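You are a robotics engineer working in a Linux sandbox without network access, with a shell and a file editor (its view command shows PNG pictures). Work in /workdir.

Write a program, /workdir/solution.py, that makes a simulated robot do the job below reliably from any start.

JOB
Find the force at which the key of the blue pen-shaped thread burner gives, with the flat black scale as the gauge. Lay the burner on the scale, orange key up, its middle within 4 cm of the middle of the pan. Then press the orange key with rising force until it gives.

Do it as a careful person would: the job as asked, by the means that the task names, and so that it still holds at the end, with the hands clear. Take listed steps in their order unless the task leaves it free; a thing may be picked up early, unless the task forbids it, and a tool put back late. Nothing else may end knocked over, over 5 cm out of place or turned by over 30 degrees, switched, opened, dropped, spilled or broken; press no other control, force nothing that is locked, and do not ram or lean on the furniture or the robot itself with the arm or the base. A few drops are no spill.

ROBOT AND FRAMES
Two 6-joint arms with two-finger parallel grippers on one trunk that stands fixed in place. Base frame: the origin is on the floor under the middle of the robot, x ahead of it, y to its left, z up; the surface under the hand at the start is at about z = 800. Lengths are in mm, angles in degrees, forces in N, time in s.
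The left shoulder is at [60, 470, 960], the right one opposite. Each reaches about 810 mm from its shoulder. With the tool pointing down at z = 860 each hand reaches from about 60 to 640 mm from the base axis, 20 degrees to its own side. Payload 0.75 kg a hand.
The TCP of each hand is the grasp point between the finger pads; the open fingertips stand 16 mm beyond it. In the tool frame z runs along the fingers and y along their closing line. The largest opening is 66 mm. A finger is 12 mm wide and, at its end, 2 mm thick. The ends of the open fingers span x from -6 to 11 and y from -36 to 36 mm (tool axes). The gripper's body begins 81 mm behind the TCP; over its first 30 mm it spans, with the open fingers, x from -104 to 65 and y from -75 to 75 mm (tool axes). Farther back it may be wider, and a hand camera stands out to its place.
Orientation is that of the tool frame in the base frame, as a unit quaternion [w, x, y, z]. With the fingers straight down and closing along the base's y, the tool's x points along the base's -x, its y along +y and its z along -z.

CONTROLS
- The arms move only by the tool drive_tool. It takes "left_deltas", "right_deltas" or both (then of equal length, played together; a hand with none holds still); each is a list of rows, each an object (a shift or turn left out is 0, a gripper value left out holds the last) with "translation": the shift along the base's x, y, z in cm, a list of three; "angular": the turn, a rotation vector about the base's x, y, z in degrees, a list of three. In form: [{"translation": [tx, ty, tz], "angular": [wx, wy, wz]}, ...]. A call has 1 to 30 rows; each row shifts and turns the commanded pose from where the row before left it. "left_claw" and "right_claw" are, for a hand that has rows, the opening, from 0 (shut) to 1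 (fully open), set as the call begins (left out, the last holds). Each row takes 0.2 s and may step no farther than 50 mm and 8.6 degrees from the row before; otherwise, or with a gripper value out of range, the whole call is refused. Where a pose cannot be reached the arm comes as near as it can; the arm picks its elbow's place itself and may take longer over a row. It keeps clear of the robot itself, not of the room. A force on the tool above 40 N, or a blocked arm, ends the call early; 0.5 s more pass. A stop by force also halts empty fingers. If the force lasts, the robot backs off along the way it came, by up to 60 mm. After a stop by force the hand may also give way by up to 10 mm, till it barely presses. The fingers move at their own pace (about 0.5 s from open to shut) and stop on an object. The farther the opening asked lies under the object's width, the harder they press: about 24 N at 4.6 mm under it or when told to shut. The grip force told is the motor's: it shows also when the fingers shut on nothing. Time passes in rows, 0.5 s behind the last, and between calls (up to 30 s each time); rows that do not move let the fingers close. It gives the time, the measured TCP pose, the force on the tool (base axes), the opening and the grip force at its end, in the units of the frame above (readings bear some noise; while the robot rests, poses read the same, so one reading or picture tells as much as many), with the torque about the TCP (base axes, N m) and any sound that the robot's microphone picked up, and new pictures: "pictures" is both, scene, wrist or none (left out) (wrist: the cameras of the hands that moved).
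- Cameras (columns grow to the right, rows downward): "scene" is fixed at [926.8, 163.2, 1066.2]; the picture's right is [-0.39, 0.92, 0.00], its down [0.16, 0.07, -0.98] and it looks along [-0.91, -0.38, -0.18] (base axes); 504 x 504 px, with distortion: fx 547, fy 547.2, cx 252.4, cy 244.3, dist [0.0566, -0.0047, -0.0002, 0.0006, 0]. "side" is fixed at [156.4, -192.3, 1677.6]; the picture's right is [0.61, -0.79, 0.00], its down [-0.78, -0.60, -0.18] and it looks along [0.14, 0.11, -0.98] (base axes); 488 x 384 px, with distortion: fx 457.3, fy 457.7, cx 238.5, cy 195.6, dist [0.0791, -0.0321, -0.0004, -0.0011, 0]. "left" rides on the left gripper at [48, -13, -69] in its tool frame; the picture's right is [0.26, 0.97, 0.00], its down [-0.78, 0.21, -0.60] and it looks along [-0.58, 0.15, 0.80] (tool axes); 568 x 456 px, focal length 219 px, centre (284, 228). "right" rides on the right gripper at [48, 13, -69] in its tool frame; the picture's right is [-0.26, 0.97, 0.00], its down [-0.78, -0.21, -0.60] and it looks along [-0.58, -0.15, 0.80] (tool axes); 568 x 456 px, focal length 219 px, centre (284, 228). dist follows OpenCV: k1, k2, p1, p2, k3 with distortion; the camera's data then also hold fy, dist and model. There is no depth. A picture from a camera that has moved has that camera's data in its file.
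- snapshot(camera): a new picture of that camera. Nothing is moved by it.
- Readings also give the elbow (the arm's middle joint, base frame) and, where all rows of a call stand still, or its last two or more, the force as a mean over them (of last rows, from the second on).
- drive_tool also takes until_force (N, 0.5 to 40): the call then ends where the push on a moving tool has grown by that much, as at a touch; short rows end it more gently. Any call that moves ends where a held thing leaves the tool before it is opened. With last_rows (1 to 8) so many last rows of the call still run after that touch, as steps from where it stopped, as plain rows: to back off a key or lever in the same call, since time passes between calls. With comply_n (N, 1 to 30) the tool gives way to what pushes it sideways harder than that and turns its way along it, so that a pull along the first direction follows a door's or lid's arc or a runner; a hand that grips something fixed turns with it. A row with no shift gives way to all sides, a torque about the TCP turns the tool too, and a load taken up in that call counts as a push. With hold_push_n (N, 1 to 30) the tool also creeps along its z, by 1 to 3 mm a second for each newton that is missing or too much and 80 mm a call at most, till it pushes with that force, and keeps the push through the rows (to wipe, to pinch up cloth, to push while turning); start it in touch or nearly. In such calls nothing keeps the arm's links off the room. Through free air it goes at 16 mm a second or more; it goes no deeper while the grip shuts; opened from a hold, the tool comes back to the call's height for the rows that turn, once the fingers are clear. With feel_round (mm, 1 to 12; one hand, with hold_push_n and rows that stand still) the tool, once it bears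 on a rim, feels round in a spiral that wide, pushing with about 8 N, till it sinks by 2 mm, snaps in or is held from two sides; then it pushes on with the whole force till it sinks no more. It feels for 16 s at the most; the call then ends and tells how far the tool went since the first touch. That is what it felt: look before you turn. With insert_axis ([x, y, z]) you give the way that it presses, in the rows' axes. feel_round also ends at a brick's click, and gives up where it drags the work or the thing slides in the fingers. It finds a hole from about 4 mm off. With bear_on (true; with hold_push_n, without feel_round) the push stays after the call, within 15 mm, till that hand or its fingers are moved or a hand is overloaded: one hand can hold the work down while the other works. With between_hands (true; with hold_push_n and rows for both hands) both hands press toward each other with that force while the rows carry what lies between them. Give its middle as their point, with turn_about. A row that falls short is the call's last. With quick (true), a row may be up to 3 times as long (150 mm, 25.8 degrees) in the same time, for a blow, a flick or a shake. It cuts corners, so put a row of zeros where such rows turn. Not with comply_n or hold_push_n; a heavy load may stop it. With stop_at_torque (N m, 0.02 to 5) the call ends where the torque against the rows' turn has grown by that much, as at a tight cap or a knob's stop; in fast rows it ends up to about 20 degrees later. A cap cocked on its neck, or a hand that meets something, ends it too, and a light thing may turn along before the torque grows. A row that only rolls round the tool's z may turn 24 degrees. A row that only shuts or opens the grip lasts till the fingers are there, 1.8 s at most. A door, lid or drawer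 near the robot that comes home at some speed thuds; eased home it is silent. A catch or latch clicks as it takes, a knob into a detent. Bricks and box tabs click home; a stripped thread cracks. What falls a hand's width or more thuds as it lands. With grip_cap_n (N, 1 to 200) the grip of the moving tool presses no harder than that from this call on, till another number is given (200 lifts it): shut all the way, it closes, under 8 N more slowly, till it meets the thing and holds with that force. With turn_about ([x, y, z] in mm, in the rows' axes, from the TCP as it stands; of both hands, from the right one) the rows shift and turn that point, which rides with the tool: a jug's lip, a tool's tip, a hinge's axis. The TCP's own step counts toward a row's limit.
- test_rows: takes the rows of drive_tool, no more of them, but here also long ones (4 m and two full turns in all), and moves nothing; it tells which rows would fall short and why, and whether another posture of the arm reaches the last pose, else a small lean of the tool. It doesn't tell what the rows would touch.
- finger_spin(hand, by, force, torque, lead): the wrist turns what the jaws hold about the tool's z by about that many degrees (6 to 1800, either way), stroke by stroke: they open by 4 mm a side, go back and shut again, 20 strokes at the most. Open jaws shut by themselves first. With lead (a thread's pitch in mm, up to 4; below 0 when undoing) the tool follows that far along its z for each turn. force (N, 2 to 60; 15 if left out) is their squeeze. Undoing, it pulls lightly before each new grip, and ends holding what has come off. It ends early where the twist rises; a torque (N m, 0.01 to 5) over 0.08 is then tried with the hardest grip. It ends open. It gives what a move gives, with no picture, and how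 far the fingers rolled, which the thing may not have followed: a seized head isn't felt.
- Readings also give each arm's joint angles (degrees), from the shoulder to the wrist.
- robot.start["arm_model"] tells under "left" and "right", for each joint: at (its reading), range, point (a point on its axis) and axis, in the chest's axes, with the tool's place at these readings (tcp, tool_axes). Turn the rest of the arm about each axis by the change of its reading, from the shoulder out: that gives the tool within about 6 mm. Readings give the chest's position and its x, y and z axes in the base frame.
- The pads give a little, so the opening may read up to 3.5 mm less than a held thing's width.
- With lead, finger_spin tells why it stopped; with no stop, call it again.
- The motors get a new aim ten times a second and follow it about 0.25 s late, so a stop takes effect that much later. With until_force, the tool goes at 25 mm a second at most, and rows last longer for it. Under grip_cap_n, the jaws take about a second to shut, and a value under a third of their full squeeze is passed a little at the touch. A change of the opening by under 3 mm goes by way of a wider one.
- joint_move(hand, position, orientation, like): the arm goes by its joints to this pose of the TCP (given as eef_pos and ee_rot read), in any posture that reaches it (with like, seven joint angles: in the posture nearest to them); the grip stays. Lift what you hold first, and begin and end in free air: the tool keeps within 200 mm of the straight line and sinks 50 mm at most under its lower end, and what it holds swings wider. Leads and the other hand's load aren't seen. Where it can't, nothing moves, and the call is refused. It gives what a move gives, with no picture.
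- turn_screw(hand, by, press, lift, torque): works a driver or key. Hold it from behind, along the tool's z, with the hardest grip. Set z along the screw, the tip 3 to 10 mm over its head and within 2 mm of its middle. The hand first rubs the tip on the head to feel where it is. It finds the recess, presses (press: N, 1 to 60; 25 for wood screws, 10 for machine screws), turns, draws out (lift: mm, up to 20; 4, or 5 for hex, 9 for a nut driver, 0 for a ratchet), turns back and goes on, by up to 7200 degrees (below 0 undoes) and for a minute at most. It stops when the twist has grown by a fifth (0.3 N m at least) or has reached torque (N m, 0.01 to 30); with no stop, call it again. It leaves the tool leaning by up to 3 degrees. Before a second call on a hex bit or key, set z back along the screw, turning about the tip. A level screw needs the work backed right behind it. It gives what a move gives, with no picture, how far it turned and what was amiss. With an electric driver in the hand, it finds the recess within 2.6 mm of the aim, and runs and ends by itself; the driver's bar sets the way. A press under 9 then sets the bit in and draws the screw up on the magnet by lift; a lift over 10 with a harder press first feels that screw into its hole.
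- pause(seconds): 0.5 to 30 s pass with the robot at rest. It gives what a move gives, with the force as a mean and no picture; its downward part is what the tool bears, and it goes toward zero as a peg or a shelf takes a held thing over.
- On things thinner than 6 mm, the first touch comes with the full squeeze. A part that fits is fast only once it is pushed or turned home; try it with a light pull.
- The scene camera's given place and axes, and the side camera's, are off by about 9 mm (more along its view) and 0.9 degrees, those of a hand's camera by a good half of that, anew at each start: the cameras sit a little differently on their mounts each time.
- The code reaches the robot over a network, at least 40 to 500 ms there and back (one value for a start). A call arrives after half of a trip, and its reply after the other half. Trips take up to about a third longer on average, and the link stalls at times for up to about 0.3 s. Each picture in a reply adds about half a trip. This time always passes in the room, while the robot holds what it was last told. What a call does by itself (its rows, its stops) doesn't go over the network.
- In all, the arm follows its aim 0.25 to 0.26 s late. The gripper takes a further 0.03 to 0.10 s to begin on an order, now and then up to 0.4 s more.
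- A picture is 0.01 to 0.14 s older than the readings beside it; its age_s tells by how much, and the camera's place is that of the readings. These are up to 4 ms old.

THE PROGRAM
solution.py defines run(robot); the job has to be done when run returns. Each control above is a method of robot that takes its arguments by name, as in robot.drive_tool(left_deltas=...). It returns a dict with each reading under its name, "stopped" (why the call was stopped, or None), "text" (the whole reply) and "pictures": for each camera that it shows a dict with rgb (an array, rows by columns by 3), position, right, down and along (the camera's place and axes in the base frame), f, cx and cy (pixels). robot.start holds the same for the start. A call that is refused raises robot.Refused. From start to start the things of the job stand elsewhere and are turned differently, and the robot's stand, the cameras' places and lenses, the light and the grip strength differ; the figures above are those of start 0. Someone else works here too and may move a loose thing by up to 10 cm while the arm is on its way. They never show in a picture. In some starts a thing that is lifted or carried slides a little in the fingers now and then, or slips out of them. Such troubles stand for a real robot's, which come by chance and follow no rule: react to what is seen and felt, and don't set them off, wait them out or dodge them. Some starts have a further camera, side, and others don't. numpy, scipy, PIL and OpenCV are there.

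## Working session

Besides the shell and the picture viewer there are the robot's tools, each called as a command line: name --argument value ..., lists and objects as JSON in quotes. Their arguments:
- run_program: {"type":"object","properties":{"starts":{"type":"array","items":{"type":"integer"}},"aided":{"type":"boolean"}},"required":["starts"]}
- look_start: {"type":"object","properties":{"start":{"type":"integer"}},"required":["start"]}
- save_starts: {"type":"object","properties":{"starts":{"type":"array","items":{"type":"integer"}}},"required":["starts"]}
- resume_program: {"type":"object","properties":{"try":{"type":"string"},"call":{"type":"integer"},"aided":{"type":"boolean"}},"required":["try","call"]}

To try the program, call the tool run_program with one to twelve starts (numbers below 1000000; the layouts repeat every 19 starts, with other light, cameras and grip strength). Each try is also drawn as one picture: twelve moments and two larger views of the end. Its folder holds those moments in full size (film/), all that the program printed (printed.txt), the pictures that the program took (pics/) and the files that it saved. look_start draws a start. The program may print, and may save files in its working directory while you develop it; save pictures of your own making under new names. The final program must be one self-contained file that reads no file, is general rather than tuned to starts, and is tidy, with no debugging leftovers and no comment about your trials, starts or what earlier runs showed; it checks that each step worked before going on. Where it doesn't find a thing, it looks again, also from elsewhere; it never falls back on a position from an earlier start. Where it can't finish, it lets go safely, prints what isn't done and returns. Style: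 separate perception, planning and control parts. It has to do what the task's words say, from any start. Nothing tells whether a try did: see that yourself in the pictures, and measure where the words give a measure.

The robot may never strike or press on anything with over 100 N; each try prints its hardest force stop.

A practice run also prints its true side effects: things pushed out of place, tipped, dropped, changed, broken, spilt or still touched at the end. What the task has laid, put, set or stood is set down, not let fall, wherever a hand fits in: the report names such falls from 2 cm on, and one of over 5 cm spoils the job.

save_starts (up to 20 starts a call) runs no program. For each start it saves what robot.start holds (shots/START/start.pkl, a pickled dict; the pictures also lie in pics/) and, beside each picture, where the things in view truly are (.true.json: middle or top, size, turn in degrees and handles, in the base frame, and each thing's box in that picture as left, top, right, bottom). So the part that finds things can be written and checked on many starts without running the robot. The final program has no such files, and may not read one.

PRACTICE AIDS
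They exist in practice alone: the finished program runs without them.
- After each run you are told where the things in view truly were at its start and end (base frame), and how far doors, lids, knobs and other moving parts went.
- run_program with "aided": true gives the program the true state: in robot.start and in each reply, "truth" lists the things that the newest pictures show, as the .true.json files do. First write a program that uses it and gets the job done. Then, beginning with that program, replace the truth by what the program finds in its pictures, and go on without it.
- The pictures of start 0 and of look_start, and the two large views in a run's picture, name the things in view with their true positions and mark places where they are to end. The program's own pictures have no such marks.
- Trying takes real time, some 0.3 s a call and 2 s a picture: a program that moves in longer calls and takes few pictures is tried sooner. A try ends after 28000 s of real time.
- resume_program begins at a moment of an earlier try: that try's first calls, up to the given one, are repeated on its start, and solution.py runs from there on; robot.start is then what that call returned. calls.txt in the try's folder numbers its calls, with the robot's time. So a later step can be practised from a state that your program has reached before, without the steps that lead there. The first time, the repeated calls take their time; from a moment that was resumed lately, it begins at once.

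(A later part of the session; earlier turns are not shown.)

run_program --starts '[80,81,82,83,84,85,86,87,88,89]'

```text
start 80: the program ran to its end; ended at 125 s after 79 calls; force stops 0; side effects: none; picture: runs/016_start80/film.png
truly, at the start (base frame, mm): thread burner middle [265.0, -62.0, 809.0], turned 175.0 degrees; tea scale pan top [368.0, 141.0, 818.0], turned -90.0 degrees; thread burner key middle [250.0, -61.0, 821.0], slid to -0.0 (shut 0.0, open 2.0); tea scale middle [350.0, 141.0, 809.0], turned -90.0 degrees; tea scale tare button middle [264.0, 86.0, 819.0], slid to -0.0 (shut 0.0, open 2.0); tea cup middle [610.0, 95.0, 866.0], turned -90.0 degrees; pencil middle [430.0, -99.0, 804.0], turned -90.0 degrees; tea cloth middle [563.0, 382.0, 803.0], its own corners [[485.0, 471.0, 804.0], [479.0, 304.0, 803.0], [637.0, 296.0, 803.0], [642.0, 463.0, 803.0]], 100% lying open; fifth tassel lock tip middle [538.0, -91.0, 840.0], turned to 0.0 degrees (shut -80.0, open 80.0); third tassel lock tip middle [536.0, -76.0, 842.0], turned to 0.1 degrees (shut -80.0, open 80.0); fourth tassel lock tip middle [539.0, -84.0, 842.0], turned to 0.0 degrees (shut -80.0, open 80.0); first tassel lock tip middle [535.0, -61.0, 841.0], turned to 1.1 degrees (shut -80.0, open 80.0); second tassel lock tip middle [537.0, -69.0, 843.0], turned to 0.1 degrees (shut -80.0, open 80.0); green leaf middle [681.0, 127.0, 851.0], turned -90.0 degrees; fifth tassel lock middle [568.0, -91.0, 857.0], turned to -0.1 degrees (shut -80.0, open 80.0); fourth tassel lock middle [568.0, -87.0, 858.0], turned to -0.1 degrees (shut -80.0, open 80.0)
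truly, at the end (base frame, mm): thread burner middle [360.0, 140.0, 827.0], turned -90.0 degrees; tea scale pan top [368.0, 141.0, 818.0], turned -90.0 degrees; thread burner key middle [360.0, 125.0, 839.0], slid to -0.0 (shut 0.0, open 2.0); tea scale middle [350.0, 141.0, 809.0], turned -90.0 degrees; filigree pendant middle [542.0, -426.0, 801.0], turned -52.0 degrees; craft drawer middle [417.0, -400.0, 694.0], slid to 0.0 (shut 0.0, open 320.0); tea cloth middle [563.0, 382.0, 803.0], its own corners [[485.0, 471.0, 804.0], [479.0, 304.0, 803.0], [637.0, 296.0, 803.0], [642.0, 463.0, 803.0]], 100% lying open; yellow paper sheet middle [585.0, -420.0, 800.0], its own corners [[480.0, -272.0, 801.0], [480.0, -569.0, 800.0], [690.0, -569.0, 800.0], [690.0, -272.0, 800.0]], 100% lying open; tea scale tare button middle [264.0, 86.0, 819.0], slid to -0.0 (shut 0.0, open 2.0); burgundy satin cord middle [592.0, -428.0, 802.0]; tea spoon middle [560.0, 530.0, 807.0], turned -4.0 degrees; pencil middle [430.0, -99.0, 804.0], turned -90.0 degrees; fifth tassel lock tip middle [538.0, -91.0, 840.0], turned to 0.0 degrees (shut -80.0, open 80.0); fourth tassel lock tip middle [539.0, -84.0, 842.0], turned to 0.0 degrees (shut -80.0, open 80.0); third tassel lock tip middle [536.0, -76.0, 842.0], turned to 0.1 degrees (shut -80.0, open 80.0); fifth tassel lock middle [568.0, -91.0, 857.0], turned to -0.1 degrees (shut -80.0, open 80.0)
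truly, parts that move: thread burner key slides from 0 (shut) to 2 (open) mm: -0 at the start, -0 to 1.9 on the way, -0 at the end; tea scale tare button slides from 0 (shut) to 2 (open) mm: -0 at the start, -0 to -0 on the way, -0 at the end; fifth tassel lock tip turns from -80 (shut) to 80 (open) degrees: 0 at the start, 0 to 0 on the way, 0 at the end; third tassel lock tip turns from -80 (shut) to 80 (open) degrees: 0.1 at the start, 0.1 to 0.1 on the way, 0.1 at the end; fourth tassel lock tip turns from -80 (shut) to 80 (open) degrees: 0 at the start, 0 to 0 on the way, 0 at the end; first tassel lock tip turns from -80 (shut) to 80 (open) degrees: 1.1 at the start, 1.1 to 1.1 on the way, 1.1 at the end; second tassel lock tip turns from -80 (shut) to 80 (open) degrees: 0.1 at the start, 0.1 to 0.1 on the way, 0.1 at the end; fifth tassel lock turns from -80 (shut) to 80 (open) degrees: -0.1 at the start, -0.1 to -0.1 on the way, -0.1 at the end
The key gives at about 1.37 N: between 136 g and 144 g on the scale, on top of the burner's own 48 g.

start 81: the program ran to its end; ended at 39 s after 17 calls; force stops 0; side effects: none; picture: runs/016_start81/film.png
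truly, at the start (base frame, mm): thread burner middle [310.0, -100.0, 809.0], turned -142.0 degrees; tea scale pan top [325.0, 50.0, 818.0], turned -90.0 degrees; thread burner key middle [298.0, -109.0, 821.0], slid to -0.0 (shut 0.0, open 2.0); pencil middle [387.0, -190.0, 804.0], turned -90.0 degrees; tea scale middle [307.0, 50.0, 809.0], turned -90.0 degrees; fifth tassel lock tip middle [538.0, -141.0, 840.0], turned to 0.0 degrees (shut -80.0, open 80.0); fourth tassel lock tip middle [539.0, -134.0, 842.0], turned to 0.0 degrees (shut -80.0, open 80.0); third tassel lock tip middle [536.0, -126.0, 842.0], turned to 0.1 degrees (shut -80.0, open 80.0); second tassel lock tip middle [537.0, -119.0, 843.0], turned to 0.1 degrees (shut -80.0, open 80.0); first tassel lock tip middle [535.0, -111.0, 841.0], turned to 1.1 degrees (shut -80.0, open 80.0); fifth tassel lock middle [568.0, -141.0, 857.0], turned to -0.1 degrees (shut -80.0, open 80.0); fourth tassel lock middle [568.0, -137.0, 858.0], turned to -0.1 degrees (shut -80.0, open 80.0); third tassel lock middle [568.0, -132.0, 858.0], turned to -0.1 degrees (shut -80.0, open 80.0); second tassel lock middle [569.0, -128.0, 858.0], turned to -0.1 degrees (shut -80.0, open 80.0); first tassel lock middle [569.0, -123.0, 857.0], turned to -0.1 degrees (shut -80.0, open 80.0); tea scale tare button middle [221.0, -5.0, 819.0], slid to -0.0 (shut 0.0, open 2.0)
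truly, at the end (base frame, mm): thread burner middle [310.0, -100.0, 809.0], turned -142.0 degrees; tea scale pan top [325.0, 50.0, 818.0], turned -90.0 degrees; thread burner key middle [298.0, -109.0, 821.0], slid to -0.0 (shut 0.0, open 2.0); pencil middle [387.0, -190.0, 804.0], turned -90.0 degrees; filigree pendant middle [542.0, -476.0, 801.0], turned -52.0 degrees; tea cloth middle [563.0, 332.0, 803.0], its own corners [[485.0, 421.0, 804.0], [479.0, 254.0, 803.0], [637.0, 246.0, 803.0], [642.0, 413.0, 803.0]], 100% lying open; craft drawer middle [417.0, -450.0, 694.0], slid to 0.0 (shut 0.0, open 320.0); tea spoon middle [560.0, 480.0, 807.0], turned -4.0 degrees; yellow paper sheet middle [585.0, -470.0, 800.0], its own corners [[480.0, -322.0, 801.0], [480.0, -619.0, 800.0], [690.0, -619.0, 800.0], [690.0, -322.0, 800.0]], 100% lying open; burgundy satin cord middle [592.0, -478.0, 802.0]; fifth tassel lock tip middle [538.0, -141.0, 840.0], turned to 0.0 degrees (shut -80.0, open 80.0); fourth tassel lock tip middle [539.0, -134.0, 842.0], turned to 0.0 degrees (shut -80.0, open 80.0); third tassel lock tip middle [536.0, -126.0, 842.0], turned to 0.1 degrees (shut -80.0, open 80.0); tea scale middle [307.0, 50.0, 809.0], turned -90.0 degrees; fifth tassel lock middle [568.0, -141.0, 857.0], turned to -0.1 degrees (shut -80.0, open 80.0); second tassel lock tip middle [537.0, -119.0, 843.0], turned to 0.1 degrees (shut -80.0, open 80.0)
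truly, parts that move: thread burner key slides from 0 (shut) to 2 (open) mm: -0 at the start, -0 to -0 on the way, -0 at the end; fifth tassel lock tip turns from -80 (shut) to 80 (open) degrees: 0 at the start, 0 to 0 on the way, 0 at the end; fourth tassel lock tip turns from -80 (shut) to 80 (open) degrees: 0 at the start, 0 to 0 on the way, 0 at the end; third tassel lock tip turns from -80 (shut) to 80 (open) degrees: 0.1 at the start, 0.1 to 0.1 on the way, 0.1 at the end; second tassel lock tip turns from -80 (shut) to 80 (open) degrees: 0.1 at the start, 0.1 to 0.1 on the way, 0.1 at the end; first tassel lock tip turns from -80 (shut) to 80 (open) degrees: 1.1 at the start, 1.1 to 1.1 on the way, 1.1 at the end; fifth tassel lock turns from -80 (shut) to 80 (open) degrees: -0.1 at the start, -0.1 to -0.1 on the way, -0.1 at the end; fourth tassel lock turns from -80 (shut) to 80 (open) degrees: -0.1 at the start, -0.1 to -0.1 on the way, -0.1 at the end
Giving up, as the scale cannot be seen.
Not done: the burner was not seen to lie key up in the middle of the pan.
Not done: the key of the laid burner was not pressed until it gave, so its force is not known.

start 82: the program ran to its end; ended at 327 s after 284 calls; force stops 0; side effects: none; picture: runs/016_start82/film.png
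truly, at the start (base frame, mm): thread burner middle [279.0, -251.0, 809.0], turned -49.0 degrees; tea scale pan top [368.0, -11.0, 818.0], turned -90.0 degrees; thread burner key middle [289.0, -262.0, 821.0], slid to -0.0 (shut 0.0, open 2.0); tea scale tare button middle [264.0, -66.0, 819.0], slid to -0.0 (shut 0.0, open 2.0); tea scale middle [350.0, -11.0, 809.0], turned -90.0 degrees; first tassel lock tip middle [535.0, -61.0, 841.0], turned to 1.1 degrees (shut -80.0, open 80.0); third tassel lock tip middle [536.0, -76.0, 842.0], turned to 0.1 degrees (shut -80.0, open 80.0); second tassel lock tip middle [537.0, -69.0, 843.0], turned to 0.1 degrees (shut -80.0, open 80.0); fourth tassel lock tip middle [539.0, -83.0, 842.0], turned to 0.0 degrees (shut -80.0, open 80.0); fifth tassel lock tip middle [538.0, -91.0, 840.0], turned to 0.0 degrees (shut -80.0, open 80.0); pencil middle [430.0, -251.0, 804.0], turned -90.0 degrees; filigree pendant middle [543.0, -426.0, 801.0], turned -52.0 degrees; third tassel lock middle [568.0, -82.0, 858.0], turned to -0.1 degrees (shut -80.0, open 80.0); second tassel lock middle [569.0, -77.0, 858.0], turned to -0.1 degrees (shut -80.0, open 80.0); first tassel lock middle [569.0, -73.0, 857.0], turned to -0.1 degrees (shut -80.0, open 80.0); fourth tassel lock middle [568.0, -87.0, 858.0], turned to -0.1 degrees (shut -80.0, open 80.0)
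truly, at the end (base frame, mm): thread burner middle [360.0, -2.0, 827.0], turned 90.0 degrees; tea scale pan top [368.0, -11.0, 818.0], turned -90.0 degrees; thread burner key middle [360.0, 12.0, 839.0], slid to -0.0 (shut 0.0, open 2.0); pencil middle [430.0, -251.0, 804.0], turned -90.0 degrees; filigree pendant middle [543.0, -426.0, 801.0], turned -52.0 degrees; tea cloth middle [563.0, 382.0, 803.0], its own corners [[485.0, 471.0, 804.0], [479.0, 304.0, 803.0], [637.0, 296.0, 803.0], [642.0, 464.0, 803.0]], 100% lying open; yellow paper sheet middle [585.0, -420.0, 800.0], its own corners [[480.0, -272.0, 801.0], [480.0, -568.0, 800.0], [690.0, -568.0, 800.0], [690.0, -272.0, 800.0]], 100% lying open; burgundy satin cord middle [592.0, -428.0, 802.0]; tea scale tare button middle [264.0, -66.0, 819.0], slid to -0.0 (shut 0.0, open 2.0); fifth tassel lock tip middle [538.0, -91.0, 840.0], turned to 0.0 degrees (shut -80.0, open 80.0); fourth tassel lock tip middle [539.0, -83.0, 842.0], turned to 0.0 degrees (shut -80.0, open 80.0); third tassel lock tip middle [536.0, -76.0, 842.0], turned to 0.1 degrees (shut -80.0, open 80.0); fifth tassel lock middle [568.0, -91.0, 857.0], turned to -0.1 degrees (shut -80.0, open 80.0); tea scale middle [350.0, -11.0, 809.0], turned -90.0 degrees; fourth tassel lock middle [568.0, -87.0, 858.0], turned to -0.1 degrees (shut -80.0, open 80.0); second tassel lock tip middle [537.0, -69.0, 843.0], turned to 0.1 degrees (shut -80.0, open 80.0)
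truly, parts that move: thread burner key slides from 0 (shut) to 2 (open) mm: -0 at the start, -0 to 1.9 on the way, -0 at the end; tea scale tare button slides from 0 (shut) to 2 (open) mm: -0 at the start, -0 to -0 on the way, -0 at the end; first tassel lock tip turns from -80 (shut) to 80 (open) degrees: 1.1 at the start, 1.1 to 1.1 on the way, 1.1 at the end; third tassel lock tip turns from -80 (shut) to 80 (open) degrees: 0.1 at the start, 0.1 to 0.1 on the way, 0.1 at the end; second tassel lock tip turns from -80 (shut) to 80 (open) degrees: 0.1 at the start, 0.1 to 0.1 on the way, 0.1 at the end; fourth tassel lock tip turns from -80 (shut) to 80 (open) degrees: 0 at the start, 0 to 0 on the way, 0 at the end; fifth tassel lock tip turns from -80 (shut) to 80 (open) degrees: 0 at the start, 0 to 0 on the way, 0 at the end; third tassel lock turns from -80 (shut) to 80 (open) degrees: -0.1 at the start, -0.1 to -0.1 on the way, -0.1 at the end
Looking again, as the burner does not lie as it did.
The key gives at about 1.43 N: between 142 g and 150 g on the scale, on top of the burner's own 48 g.

start 83: the program ran to its end; ended at 305 s after 188 calls; force stops 0; side effects: none; picture: runs/016_start83/film.png
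truly, at the start (base frame, mm): thread burner middle [376.0, -50.0, 809.0], turned 74.0 degrees; tea scale pan top [418.0, 186.0, 818.0], turned -90.0 degrees; thread burner key middle [380.0, -36.0, 821.0], slid to -0.0 (shut 0.0, open 2.0); tea scale tare button middle [314.0, 131.0, 819.0], slid to -0.0 (shut 0.0, open 2.0); tea scale middle [400.0, 186.0, 809.0], turned -90.0 degrees; pencil middle [480.0, -54.0, 804.0], turned -90.0 degrees; third tassel lock tip middle [586.0, -76.0, 842.0], turned to 0.1 degrees (shut -80.0, open 80.0); fifth tassel lock tip middle [588.0, -91.0, 840.0], turned to 0.0 degrees (shut -80.0, open 80.0); fourth tassel lock tip middle [589.0, -83.0, 842.0], turned to 0.0 degrees (shut -80.0, open 80.0); second tassel lock tip middle [587.0, -69.0, 843.0], turned to 0.1 degrees (shut -80.0, open 80.0); first tassel lock tip middle [585.0, -61.0, 841.0], turned to 1.1 degrees (shut -80.0, open 80.0); fifth tassel lock middle [618.0, -91.0, 857.0], turned to -0.1 degrees (shut -80.0, open 80.0); fourth tassel lock middle [618.0, -87.0, 858.0], turned to -0.1 degrees (shut -80.0, open 80.0); third tassel lock middle [618.0, -82.0, 858.0], turned to -0.1 degrees (shut -80.0, open 80.0); tassel middle [645.0, -89.0, 858.0], turned to 0.0 degrees (shut -70.0, open 70.0); tea cup middle [660.0, 95.0, 866.0], turned -90.0 degrees
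truly, at the end (base frame, mm): thread burner middle [410.0, 187.0, 827.0], turned -91.0 degrees; tea scale pan top [418.0, 186.0, 818.0], turned -90.0 degrees; thread burner key middle [409.0, 173.0, 839.0], slid to -0.0 (shut 0.0, open 2.0); tea scale middle [400.0, 186.0, 809.0], turned -90.0 degrees; tea scale tare button middle [314.0, 131.0, 819.0], slid to -0.0 (shut 0.0, open 2.0); filigree pendant middle [593.0, -426.0, 801.0], turned -52.0 degrees; tea cloth middle [613.0, 382.0, 803.0], its own corners [[535.0, 471.0, 804.0], [529.0, 304.0, 803.0], [687.0, 296.0, 803.0], [692.0, 464.0, 803.0]], 100% lying open; yellow paper sheet middle [635.0, -420.0, 800.0], its own corners [[530.0, -272.0, 801.0], [530.0, -568.0, 800.0], [740.0, -568.0, 800.0], [740.0, -272.0, 800.0]], 100% lying open; burgundy satin cord middle [642.0, -428.0, 802.0]; tea spoon middle [610.0, 530.0, 807.0], turned -4.0 degrees; pencil middle [480.0, -54.0, 804.0], turned -90.0 degrees
truly, parts that move: thread burner key slides from 0 (shut) to 2 (open) mm: -0 at the start, -0 to 1.8 on the way, -0 at the end; tea scale tare button slides from 0 (shut) to 2 (open) mm: -0 at the start, -0 to -0 on the way, -0 at the end; third tassel lock tip turns from -80 (shut) to 80 (open) degrees: 0.1 at the start, 0.1 to 0.1 on the way, 0.1 at the end; fifth tassel lock tip turns from -80 (shut) to 80 (open) degrees: 0 at the start, 0 to 0 on the way, 0 at the end; fourth tassel lock tip turns from -80 (shut) to 80 (open) degrees: 0 at the start, 0 to 0 on the way, 0 at the end; second tassel lock tip turns from -80 (shut) to 80 (open) degrees: 0.1 at the start, 0.1 to 0.1 on the way, 0.1 at the end; first tassel lock tip turns from -80 (shut) to 80 (open) degrees: 1.1 at the start, 1.1 to 1.1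 on the way, 1.1 at the end; fifth tassel lock turns from -80 (shut) to 80 (open) degrees: -0.1 at the start, -0.1 to -0.1 on the way, -0.1 at the end
Looking again, as the right arm was stopped (stopped in row 3 (right hand): the held thing left the tool; the commanded pose is now the measured one).
Looking again, as the burner does not lie as it did.
Looking again, as the burner does not lie as it did.
Looking again, as the burner does not lie as it did.
Looking again, as the burner does not lie as it did.
Looking again, as the burner does not lie as it did.
Looking again, as the left arm was stopped (stopped in row 3 (left hand): the held thing left the tool; the commanded pose is now the measured one).
Looking again, as the burner has slid to the fingertips.
The key gives at about 1.41 N: between 140 g and 148 g on the scale, on top of the burner's own 48 g.

start 84: the program ran to its end; ended at 161 s after 127 calls; force stops 0; side effects: none; picture: runs/016_start84/film.png
truly, at the start (base frame, mm): thread burner middle [366.0, -125.0, 809.0], turned -55.0 degrees; tea scale pan top [368.0, 41.0, 818.0], turned -90.0 degrees; thread burner key middle [374.0, -137.0, 821.0], slid to -0.0 (shut 0.0, open 2.0); tea scale middle [350.0, 41.0, 809.0], turned -90.0 degrees; tea scale tare button middle [264.0, -14.0, 819.0], slid to -0.0 (shut 0.0, open 2.0); pencil middle [430.0, -199.0, 804.0], turned -90.0 degrees; first tassel lock tip middle [535.0, -61.0, 841.0], turned to 1.1 degrees (shut -80.0, open 80.0); fifth tassel lock tip middle [538.0, -91.0, 840.0], turned to 0.0 degrees (shut -80.0, open 80.0); second tassel lock tip middle [537.0, -69.0, 843.0], turned to 0.1 degrees (shut -80.0, open 80.0); fourth tassel lock tip middle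 [539.0, -84.0, 842.0], turned to 0.0 degrees (shut -80.0, open 80.0); fifth tassel lock middle [568.0, -91.0, 857.0], turned to -0.1 degrees (shut -80.0, open 80.0); fourth tassel lock middle [568.0, -87.0, 858.0], turned to -0.1 degrees (shut -80.0, open 80.0); third tassel lock tip middle [536.0, -76.0, 842.0], turned to 0.1 degrees (shut -80.0, open 80.0); third tassel lock middle [568.0, -82.0, 858.0], turned to -0.1 degrees (shut -80.0, open 80.0); second tassel lock middle [569.0, -78.0, 858.0], turned to -0.1 degrees (shut -80.0, open 80.0); tea cup middle [610.0, 95.0, 866.0], turned -90.0 degrees
truly, at the end (base frame, mm): thread burner middle [355.0, 35.0, 827.0], turned 87.0 degrees; tea scale pan top [368.0, 41.0, 818.0], turned -90.0 degrees; thread burner key middle [356.0, 50.0, 839.0], slid to -0.0 (shut 0.0, open 2.0); pencil middle [430.0, -199.0, 804.0], turned -90.0 degrees; filigree pendant middle [542.0, -426.0, 801.0], turned -52.0 degrees; tea cloth middle [563.0, 382.0, 803.0], its own corners [[485.0, 471.0, 804.0], [479.0, 304.0, 803.0], [637.0, 296.0, 803.0], [642.0, 463.0, 803.0]], 100% lying open; yellow paper sheet middle [585.0, -420.0, 800.0], its own corners [[480.0, -272.0, 801.0], [480.0, -569.0, 800.0], [690.0, -569.0, 800.0], [690.0, -272.0, 800.0]], 100% lying open; burgundy satin cord middle [592.0, -428.0, 802.0]; tea scale middle [350.0, 41.0, 809.0], turned -90.0 degrees; tea scale tare button middle [264.0, -14.0, 819.0], slid to -0.0 (shut 0.0, open 2.0); fifth tassel lock tip middle [538.0, -91.0, 840.0], turned to 0.0 degrees (shut -80.0, open 80.0); fourth tassel lock tip middle [539.0, -84.0, 842.0], turned to 0.0 degrees (shut -80.0, open 80.0); third tassel lock tip middle [536.0, -76.0, 842.0], turned to 0.1 degrees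 (shut -80.0, open 80.0); fifth tassel lock middle [568.0, -91.0, 857.0], turned to -0.1 degrees (shut -80.0, open 80.0); second tassel lock tip middle [537.0, -69.0, 843.0], turned to 0.1 degrees (shut -80.0, open 80.0); fourth tassel lock middle [568.0, -87.0, 858.0], turned to -0.1 degrees (shut -80.0, open 80.0)
truly, parts that move: thread burner key slides from 0 (shut) to 2 (open) mm: -0 at the start, -0 to 2 on the way, -0 at the end; tea scale tare button slides from 0 (shut) to 2 (open) mm: -0 at the start, -0 to -0 on the way, -0 at the end; first tassel lock tip turns from -80 (shut) to 80 (open) degrees: 1.1 at the start, 1.1 to 1.1 on the way, 1.1 at the end; fifth tassel lock tip turns from -80 (shut) to 80 (open) degrees: 0 at the start, 0 to 0 on the way, 0 at the end; second tassel lock tip turns from -80 (shut) to 80 (open) degrees: 0.1 at the start, 0.1 to 0.1 on the way, 0.1 at the end; fourth tassel lock tip turns from -80 (shut) to 80 (open) degrees: 0 at the start, 0 to 0 on the way, 0 at the end; fifth tassel lock turns from -80 (shut) to 80 (open) degrees: -0.1 at the start, -0.1 to -0.1 on the way, -0.1 at the end; fourth tassel lock turns from -80 (shut) to 80 (open) degrees: -0.1 at the start, -0.1 to -0.1 on the way, -0.1 at the end
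The key gives at about 1.42 N: between 140 g and 149 g on the scale, on top of the burner's own 48 g.

start 85: the program ran to its end; ended at 84 s after 65 calls; force stops 0; side effects: none; picture: runs/016_start85/film.png
truly, at the start (base frame, mm): thread burner middle [318.0, -291.0, 809.0], turned 169.0 degrees; tea scale pan top [418.0, -126.0, 818.0], turned -90.0 degrees; thread burner key middle [303.0, -288.0, 821.0], slid to -0.0 (shut 0.0, open 2.0); tea scale middle [400.0, -126.0, 809.0], turned -90.0 degrees; tea scale tare button middle [314.0, -181.0, 819.0], slid to -0.0 (shut 0.0, open 2.0); pencil middle [480.0, -366.0, 804.0], turned -90.0 degrees; first tassel lock tip middle [585.0, -111.0, 841.0], turned to 1.1 degrees (shut -80.0, open 80.0); second tassel lock tip middle [587.0, -119.0, 843.0], turned to 0.1 degrees (shut -80.0, open 80.0); third tassel lock tip middle [586.0, -126.0, 842.0], turned to 0.1 degrees (shut -80.0, open 80.0); fourth tassel lock tip middle [589.0, -134.0, 842.0], turned to 0.0 degrees (shut -80.0, open 80.0); fifth tassel lock tip middle [588.0, -141.0, 840.0], turned to 0.0 degrees (shut -80.0, open 80.0); second tassel lock middle [619.0, -128.0, 858.0], turned to -0.1 degrees (shut -80.0, open 80.0); third tassel lock middle [618.0, -132.0, 858.0], turned to -0.1 degrees (shut -80.0, open 80.0); fourth tassel lock middle [618.0, -137.0, 858.0], turned to -0.1 degrees (shut -80.0, open 80.0); fifth tassel lock middle [618.0, -141.0, 857.0], turned to -0.1 degrees (shut -80.0, open 80.0); tea cup middle [660.0, 45.0, 866.0], turned -90.0 degrees
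truly, at the end (base frame, mm): thread burner middle [411.0, -126.0, 827.0], turned 90.0 degrees; tea scale pan top [418.0, -126.0, 818.0], turned -90.0 degrees; thread burner key middle [411.0, -112.0, 839.0], slid to -0.0 (shut 0.0, open 2.0); pencil middle [480.0, -366.0, 804.0], turned -90.0 degrees; tea scale tare button middle [314.0, -181.0, 819.0], slid to -0.0 (shut 0.0, open 2.0); tea scale middle [400.0, -126.0, 809.0], turned -90.0 degrees; tea cloth middle [613.0, 332.0, 803.0], its own corners [[535.0, 421.0, 804.0], [529.0, 254.0, 803.0], [687.0, 246.0, 803.0], [692.0, 413.0, 803.0]], 100% lying open; tea spoon middle [610.0, 480.0, 807.0], turned -4.0 degrees; yellow paper sheet middle [635.0, -470.0, 800.0], its own corners [[530.0, -322.0, 801.0], [530.0, -619.0, 800.0], [740.0, -619.0, 800.0], [740.0, -322.0, 800.0]], 100% lying open; fifth tassel lock tip middle [588.0, -141.0, 840.0], turned to 0.0 degrees (shut -80.0, open 80.0); burgundy satin cord middle [642.0, -478.0, 802.0]; fourth tassel lock tip middle [589.0, -134.0, 842.0], turned to 0.0 degrees (shut -80.0, open 80.0); third tassel lock tip middle [586.0, -126.0, 842.0], turned to 0.1 degrees (shut -80.0, open 80.0); second tassel lock tip middle [587.0, -119.0, 843.0], turned to 0.1 degrees (shut -80.0, open 80.0); fifth tassel lock middle [618.0, -141.0, 857.0], turned to -0.1 degrees (shut -80.0, open 80.0); first tassel lock tip middle [585.0, -111.0, 841.0], turned to 1.1 degrees (shut -80.0, open 80.0)
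truly, parts that move: thread burner key slides from 0 (shut) to 2 (open) mm: -0 at the start, -0 to 1.9 on the way, -0 at the end; tea scale tare button slides from 0 (shut) to 2 (open) mm: -0 at the start, -0 to -0 on the way, -0 at the end; first tassel lock tip turns from -80 (shut) to 80 (open) degrees: 1.1 at the start, 1.1 to 1.1 on the way, 1.1 at the end; second tassel lock tip turns from -80 (shut) to 80 (open) degrees: 0.1 at the start, 0.1 to 0.1 on the way, 0.1 at the end; third tassel lock tip turns from -80 (shut) to 80 (open) degrees: 0.1 at the start, 0.1 to 0.1 on the way, 0.1 at the end; fourth tassel lock tip turns from -80 (shut) to 80 (open) degrees: 0 at the start, 0 to 0 on the way, 0 at the end; fifth tassel lock tip turns from -80 (shut) to 80 (open) degrees: 0 at the start, 0 to 0 on the way, 0 at the end; second tassel lock turns from -80 (shut) to 80 (open) degrees: -0.1 at the start, -0.1 to -0.1 on the way, -0.1 at the end
The key gives at about 1.43 N: between 140 g and 151 g on the scale, on top of the burner's own 48 g.

start 86: the program ran to its end; ended at 116 s after 90 calls; force stops 0; side effects: none; picture: runs/016_start86/film.png
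truly, at the start (base frame, mm): thread burner middle [266.0, -263.0, 809.0], turned -106.0 degrees; tea scale pan top [368.0, -5.0, 818.0], turned -90.0 degrees; thread burner key middle [262.0, -277.0, 821.0], slid to -0.0 (shut 0.0, open 2.0); tea scale tare button middle [264.0, -60.0, 819.0], slid to -0.0 (shut 0.0, open 2.0); tea scale middle [350.0, -5.0, 809.0], turned -90.0 degrees; first tassel lock tip middle [535.0, -111.0, 841.0], turned to 1.1 degrees (shut -80.0, open 80.0); second tassel lock tip middle [537.0, -119.0, 843.0], turned to 0.1 degrees (shut -80.0, open 80.0); third tassel lock tip middle [536.0, -126.0, 842.0], turned to 0.1 degrees (shut -80.0, open 80.0); fourth tassel lock tip middle [539.0, -133.0, 842.0], turned to 0.0 degrees (shut -80.0, open 80.0); fifth tassel lock tip middle [538.0, -141.0, 840.0], turned to 0.0 degrees (shut -80.0, open 80.0); pencil middle [430.0, -245.0, 804.0], turned -90.0 degrees; first tassel lock middle [569.0, -123.0, 857.0], turned to -0.1 degrees (shut -80.0, open 80.0); second tassel lock middle [569.0, -127.0, 858.0], turned to -0.1 degrees (shut -80.0, open 80.0); third tassel lock middle [568.0, -132.0, 858.0], turned to -0.1 degrees (shut -80.0, open 80.0); fourth tassel lock middle [568.0, -137.0, 858.0], turned to -0.1 degrees (shut -80.0, open 80.0); fifth tassel lock middle [568.0, -141.0, 857.0], turned to -0.1 degrees (shut -80.0, open 80.0)
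truly, at the end (base frame, mm): thread burner middle [363.0, -1.0, 827.0], turned 91.0 degrees; tea scale pan top [368.0, -5.0, 818.0], turned -90.0 degrees; thread burner key middle [363.0, 14.0, 839.0], slid to -0.0 (shut 0.0, open 2.0); pencil middle [430.0, -245.0, 804.0], turned -90.0 degrees; filigree pendant middle [543.0, -476.0, 801.0], turned -52.0 degrees; tea cloth middle [563.0, 332.0, 803.0], its own corners [[485.0, 421.0, 804.0], [479.0, 254.0, 803.0], [637.0, 246.0, 803.0], [642.0, 414.0, 803.0]], 100% lying open; yellow paper sheet middle [585.0, -470.0, 800.0], its own corners [[480.0, -322.0, 801.0], [480.0, -618.0, 800.0], [690.0, -618.0, 800.0], [690.0, -322.0, 800.0]], 100% lying open; burgundy satin cord middle [592.0, -478.0, 802.0]; tea scale tare button middle [264.0, -60.0, 819.0], slid to -0.0 (shut 0.0, open 2.0); fifth tassel lock tip middle [538.0, -141.0, 840.0], turned to 0.0 degrees (shut -80.0, open 80.0); fourth tassel lock tip middle [539.0, -133.0, 842.0], turned to 0.0 degrees (shut -80.0, open 80.0); third tassel lock tip middle [536.0, -126.0, 842.0], turned to 0.1 degrees (shut -80.0, open 80.0); fifth tassel lock middle [568.0, -141.0, 857.0], turned to -0.1 degrees (shut -80.0, open 80.0); second tassel lock tip middle [537.0, -119.0, 843.0], turned to 0.1 degrees (shut -80.0, open 80.0); fourth tassel lock middle [568.0, -137.0, 858.0], turned to -0.1 degrees (shut -80.0, open 80.0); third tassel lock middle [568.0, -132.0, 858.0], turned to -0.1 degrees (shut -80.0, open 80.0)
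truly, parts that move: thread burner key slides from 0 (shut) to 2 (open) mm: -0 at the start, -0 to 1.9 on the way, -0 at the end; tea scale tare button slides from 0 (shut) to 2 (open) mm: -0 at the start, -0 to -0 on the way, -0 at the end; first tassel lock tip turns from -80 (shut) to 80 (open) degrees: 1.1 at the start, 1.1 to 1.1 on the way, 1.1 at the end; second tassel lock tip turns from -80 (shut) to 80 (open) degrees: 0.1 at the start, 0.1 to 0.1 on the way, 0.1 at the end; third tassel lock tip turns from -80 (shut) to 80 (open) degrees: 0.1 at the start, 0.1 to 0.1 on the way, 0.1 at the end; fourth tassel lock tip turns from -80 (shut) to 80 (open) degrees: 0 at the start, 0 to 0 on the way, 0 at the end; fifth tassel lock tip turns from -80 (shut) to 80 (open) degrees: 0 at the start, 0 to 0 on the way, 0 at the end; first tassel lock turns from -80 (shut) to 80 (open) degrees: -0.1 at the start, -0.1 to -0.1 on the way, -0.1 at the end
The key gives at about 1.40 N: between 139 g and 146 g on the scale, on top of the burner's own 48 g.

start 87: the program ran to its end; ended at 206 s after 146 calls; force stops 0; side effects: none; picture: runs/016_start87/film.png
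truly, at the start (base frame, mm): thread burner middle [326.0, -191.0, 809.0], turned 155.0 degrees; tea scale pan top [418.0, 23.0, 818.0], turned -90.0 degrees; thread burner key middle [312.0, -185.0, 821.0], slid to -0.0 (shut 0.0, open 2.0); tea scale tare button middle [314.0, -32.0, 819.0], slid to -0.0 (shut 0.0, open 2.0); tea scale middle [400.0, 23.0, 809.0], turned -90.0 degrees; first tassel lock tip middle [585.0, -61.0, 841.0], turned to 1.1 degrees (shut -80.0, open 80.0); second tassel lock tip middle [587.0, -69.0, 843.0], turned to 0.1 degrees (shut -80.0, open 80.0); third tassel lock tip middle [586.0, -76.0, 842.0], turned to 0.1 degrees (shut -80.0, open 80.0); fourth tassel lock tip middle [589.0, -84.0, 842.0], turned to 0.0 degrees (shut -80.0, open 80.0); fifth tassel lock tip middle [588.0, -91.0, 840.0], turned to 0.0 degrees (shut -80.0, open 80.0); first tassel lock middle [619.0, -73.0, 857.0], turned to -0.1 degrees (shut -80.0, open 80.0); second tassel lock middle [619.0, -78.0, 858.0], turned to -0.1 degrees (shut -80.0, open 80.0); third tassel lock middle [618.0, -82.0, 858.0], turned to -0.1 degrees (shut -80.0, open 80.0); fourth tassel lock middle [618.0, -87.0, 858.0], turned to -0.1 degrees (shut -80.0, open 80.0); pencil middle [480.0, -217.0, 804.0], turned -90.0 degrees; fifth tassel lock middle [618.0, -91.0, 857.0], turned to -0.1 degrees (shut -80.0, open 80.0)
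truly, at the end (base frame, mm): thread burner middle [409.0, 27.0, 827.0], turned -89.0 degrees; tea scale pan top [418.0, 23.0, 818.0], turned -90.0 degrees; thread burner key middle [409.0, 12.0, 839.0], slid to -0.0 (shut 0.0, open 2.0); pencil middle [480.0, -217.0, 804.0], turned -90.0 degrees; tea drawer middle [468.0, 400.0, 694.0], slid to 0.0 (shut 0.0, open 320.0); filigree pendant middle [592.0, -426.0, 801.0], turned -52.0 degrees; tea cloth middle [613.0, 382.0, 803.0], its own corners [[535.0, 471.0, 804.0], [529.0, 304.0, 803.0], [687.0, 296.0, 803.0], [692.0, 463.0, 803.0]], 100% lying open; yellow paper sheet middle [635.0, -420.0, 800.0], its own corners [[530.0, -272.0, 801.0], [530.0, -569.0, 800.0], [740.0, -569.0, 800.0], [740.0, -272.0, 800.0]], 100% lying open; tea scale tare button middle [314.0, -32.0, 819.0], slid to -0.0 (shut 0.0, open 2.0); burgundy satin cord middle [642.0, -428.0, 802.0]; tea spoon middle [610.0, 530.0, 807.0], turned -4.0 degrees; tea scale middle [400.0, 23.0, 809.0], turned -90.0 degrees
truly, parts that move: thread burner key slides from 0 (shut) to 2 (open) mm: -0 at the start, -0 to 2 on the way, -0 at the end; tea scale tare button slides from 0 (shut) to 2 (open) mm: -0 at the start, -0 to -0 on the way, -0 at the end; first tassel lock tip turns from -80 (shut) to 80 (open) degrees: 1.1 at the start, 1.1 to 1.1 on the way, 1.1 at the end; second tassel lock tip turns from -80 (shut) to 80 (open) degrees: 0.1 at the start, 0.1 to 0.1 on the way, 0.1 at the end; third tassel lock tip turns from -80 (shut) to 80 (open) degrees: 0.1 at the start, 0.1 to 0.1 on the way, 0.1 at the end; fourth tassel lock tip turns from -80 (shut) to 80 (open) degrees: 0 at the start, 0 to 0 on the way, 0 at the end; fifth tassel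 lock tip turns from -80 (shut) to 80 (open) degrees: 0 at the start, 0 to 0 on the way, 0 at the end; first tassel lock turns from -80 (shut) to 80 (open) degrees: -0.1 at the start, -0.1 to -0.1 on the way, -0.1 at the end
Looking again, as the burner does not lie as it did.
Looking again, as the right arm was stopped (stopped in row 5 (right hand): the held thing left the tool; the commanded pose is now the measured one).
Looking again, as the left arm was stopped (stopped in row 8 (left hand): the held thing left the tool; the commanded pose is now the measured one).
Looking again, as the burner has slid to the fingertips.
Looking again, as the burner has slid to the fingertips.
The key gives at about 1.44 N: between 143 g and 151 g on the scale, on top of the burner's own 48 g.

start 88: the program ran to its end; ended at 152 s after 109 calls; force stops 0; side effects: none; picture: runs/016_start88/film.png
truly, at the start (base frame, mm): thread burner middle [270.0, -187.0, 809.0], turned -144.0 degrees; tea scale pan top [408.0, 100.0, 818.0], turned -90.0 degrees; thread burner key middle [258.0, -195.0, 821.0], slid to -0.0 (shut 0.0, open 2.0); tea scale tare button middle [304.0, 45.0, 819.0], slid to -0.0 (shut 0.0, open 2.0); tea scale middle [390.0, 100.0, 809.0], turned -90.0 degrees; first tassel lock tip middle [535.0, -61.0, 841.0], turned to 1.1 degrees (shut -80.0, open 80.0); second tassel lock tip middle [537.0, -69.0, 843.0], turned to 0.1 degrees (shut -80.0, open 80.0); third tassel lock tip middle [536.0, -76.0, 842.0], turned to 0.1 degrees (shut -80.0, open 80.0); fourth tassel lock tip middle [539.0, -84.0, 842.0], turned to 0.0 degrees (shut -80.0, open 80.0); fifth tassel lock tip middle [538.0, -91.0, 840.0], turned to 0.0 degrees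 (shut -80.0, open 80.0); pencil middle [470.0, -140.0, 804.0], turned -90.0 degrees; first tassel lock middle [569.0, -73.0, 857.0], turned to -0.1 degrees (shut -80.0, open 80.0); second tassel lock middle [569.0, -78.0, 858.0], turned to -0.1 degrees (shut -80.0, open 80.0); third tassel lock middle [568.0, -82.0, 858.0], turned to -0.1 degrees (shut -80.0, open 80.0); fourth tassel lock middle [568.0, -87.0, 858.0], turned to -0.1 degrees (shut -80.0, open 80.0); fifth tassel lock middle [568.0, -91.0, 857.0], turned to -0.1 degrees (shut -80.0, open 80.0)
truly, at the end (base frame, mm): thread burner middle [405.0, 100.0, 827.0], turned -91.0 degrees; tea scale pan top [408.0, 100.0, 818.0], turned -90.0 degrees; thread burner key middle [405.0, 86.0, 839.0], slid to -0.0 (shut 0.0, open 2.0); filigree pendant middle [542.0, -426.0, 801.0], turned -52.0 degrees; tea cloth middle [563.0, 382.0, 803.0], its own corners [[485.0, 471.0, 804.0], [479.0, 304.0, 803.0], [637.0, 296.0, 803.0], [642.0, 463.0, 803.0]], 100% lying open; tea scale middle [390.0, 100.0, 809.0], turned -90.0 degrees; yellow paper sheet middle [585.0, -420.0, 800.0], its own corners [[480.0, -272.0, 801.0], [480.0, -569.0, 800.0], [690.0, -569.0, 800.0], [690.0, -272.0, 800.0]], 100% lying open; burgundy satin cord middle [592.0, -428.0, 802.0]; pencil middle [470.0, -140.0, 804.0], turned -90.0 degrees; tea spoon middle [560.0, 530.0, 807.0], turned -4.0 degrees; tea scale tare button middle [304.0, 45.0, 819.0], slid to -0.0 (shut 0.0, open 2.0); fifth tassel lock tip middle [538.0, -91.0, 840.0], turned to 0.0 degrees (shut -80.0, open 80.0); fourth tassel lock tip middle [539.0, -84.0, 842.0], turned to 0.0 degrees (shut -80.0, open 80.0); third tassel lock tip middle [536.0, -76.0, 842.0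], turned to 0.1 degrees (shut -80.0, open 80.0); fifth tassel lock middle [568.0, -91.0, 857.0], turned to -0.1 degrees (shut -80.0, open 80.0); fourth tassel lock middle [568.0, -87.0, 858.0], turned to -0.1 degrees (shut -80.0, open 80.0)
truly, parts that move: thread burner key slides from 0 (shut) to 2 (open) mm: -0 at the start, -0 to 1.9 on the way, -0 at the end; tea scale tare button slides from 0 (shut) to 2 (open) mm: -0 at the start, -0 to -0 on the way, -0 at the end; first tassel lock tip turns from -80 (shut) to 80 (open) degrees: 1.1 at the start, 1.1 to 1.1 on the way, 1.1 at the end; second tassel lock tip turns from -80 (shut) to 80 (open) degrees: 0.1 at the start, 0.1 to 0.1 on the way, 0.1 at the end; third tassel lock tip turns from -80 (shut) to 80 (open) degrees: 0.1 at the start, 0.1 to 0.1 on the way, 0.1 at the end; fourth tassel lock tip turns from -80 (shut) to 80 (open) degrees: 0 at the start, 0 to 0 on the way, 0 at the end; fifth tassel lock tip turns from -80 (shut) to 80 (open) degrees: 0 at the start, 0 to 0 on the way, 0 at the end; first tassel lock turns from -80 (shut) to 80 (open) degrees: -0.1 at the start, -0.1 to -0.1 on the way, -0.1 at the end
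The key gives at about 1.41 N: between 139 g and 148 g on the scale, on top of the burner's own 48 g.

start 89: the program ran to its end; ended at 162 s after 100 calls; force stops 0; side effects: none; picture: runs/016_start89/film.png
truly, at the start (base frame, mm): thread burner middle [311.0, -127.0, 809.0], turned 129.0 degrees; tea scale pan top [368.0, 169.0, 818.0], turned -90.0 degrees; thread burner key middle [302.0, -116.0, 821.0], slid to -0.0 (shut 0.0, open 2.0); tea scale tare button middle [264.0, 114.0, 819.0], slid to -0.0 (shut 0.0, open 2.0); pencil middle [430.0, -71.0, 804.0], turned -90.0 degrees; tea scale middle [350.0, 169.0, 809.0], turned -90.0 degrees; fifth tassel lock tip middle [538.0, -91.0, 840.0], turned to 0.0 degrees (shut -80.0, open 80.0); third tassel lock tip middle [536.0, -76.0, 842.0], turned to 0.1 degrees (shut -80.0, open 80.0); fourth tassel lock tip middle [539.0, -83.0, 842.0], turned to 0.0 degrees (shut -80.0, open 80.0); second tassel lock tip middle [537.0, -69.0, 843.0], turned to 0.1 degrees (shut -80.0, open 80.0); first tassel lock tip middle [535.0, -61.0, 841.0], turned to 1.1 degrees (shut -80.0, open 80.0); fifth tassel lock middle [568.0, -91.0, 857.0], turned to -0.1 degrees (shut -80.0, open 80.0); fourth tassel lock middle [568.0, -87.0, 858.0], turned to -0.1 degrees (shut -80.0, open 80.0); third tassel lock middle [568.0, -82.0, 858.0], turned to -0.1 degrees (shut -80.0, open 80.0); second tassel lock middle [569.0, -77.0, 858.0], turned to -0.1 degrees (shut -80.0, open 80.0); first tassel lock middle [569.0, -73.0, 857.0], turned to -0.1 degrees (shut -80.0, open 80.0)
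truly, at the end (base frame, mm): thread burner middle [366.0, 168.0, 827.0], turned -90.0 degrees; tea scale pan top [368.0, 169.0, 818.0], turned -90.0 degrees; thread burner key middle [366.0, 153.0, 839.0], slid to -0.0 (shut 0.0, open 2.0); tea scale middle [350.0, 169.0, 809.0], turned -90.0 degrees; filigree pendant middle [543.0, -426.0, 801.0], turned -52.0 degrees; tea scale tare button middle [264.0, 114.0, 819.0], slid to -0.0 (shut 0.0, open 2.0); tea cloth middle [563.0, 382.0, 803.0], its own corners [[485.0, 471.0, 804.0], [479.0, 304.0, 803.0], [637.0, 296.0, 803.0], [642.0, 464.0, 803.0]], 100% lying open; yellow paper sheet middle [585.0, -420.0, 800.0], its own corners [[480.0, -272.0, 801.0], [480.0, -568.0, 800.0], [690.0, -568.0, 800.0], [690.0, -272.0, 800.0]], 100% lying open; burgundy satin cord middle [592.0, -428.0, 802.0]; tea spoon middle [560.0, 530.0, 807.0], turned -4.0 degrees; pencil middle [430.0, -71.0, 804.0], turned -90.0 degrees; fifth tassel lock tip middle [538.0, -91.0, 840.0], turned to 0.0 degrees (shut -80.0, open 80.0); fourth tassel lock tip middle [539.0, -83.0, 842.0], turned to 0.0 degrees (shut -80.0, open 80.0); third tassel lock tip middle [536.0, -76.0, 842.0], turned to 0.1 degrees (shut -80.0, open 80.0); fifth tassel lock middle [568.0, -91.0, 857.0], turned to -0.1 degrees (shut -80.0, open 80.0); fourth tassel lock middle [568.0, -87.0, 858.0], turned to -0.1 degrees (shut -80.0, open 80.0)
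truly, parts that move: thread burner key slides from 0 (shut) to 2 (open) mm: -0 at the start, -0 to 1.9 on the way, -0 at the end; tea scale tare button slides from 0 (shut) to 2 (open) mm: -0 at the start, -0 to -0 on the way, -0 at the end; fifth tassel lock tip turns from -80 (shut) to 80 (open) degrees: 0 at the start, 0 to 0 on the way, 0 at the end; third tassel lock tip turns from -80 (shut) to 80 (open) degrees: 0.1 at the start, 0.1 to 0.1 on the way, 0.1 at the end; fourth tassel lock tip turns from -80 (shut) to 80 (open) degrees: 0 at the start, 0 to 0 on the way, 0 at the end; second tassel lock tip turns from -80 (shut) to 80 (open) degrees: 0.1 at the start, 0.1 to 0.1 on the way, 0.1 at the end; first tassel lock tip turns from -80 (shut) to 80 (open) degrees: 1.1 at the start, 1.1 to 1.1 on the way, 1.1 at the end; fifth tassel lock turns from -80 (shut) to 80 (open) degrees: -0.1 at the start, -0.1 to -0.1 on the way, -0.1 at the end
Looking again, as the burner does not lie as it did.
The key gives at about 1.42 N: between 141 g and 149 g on the scale, on top of the burner's own 48 g.
```

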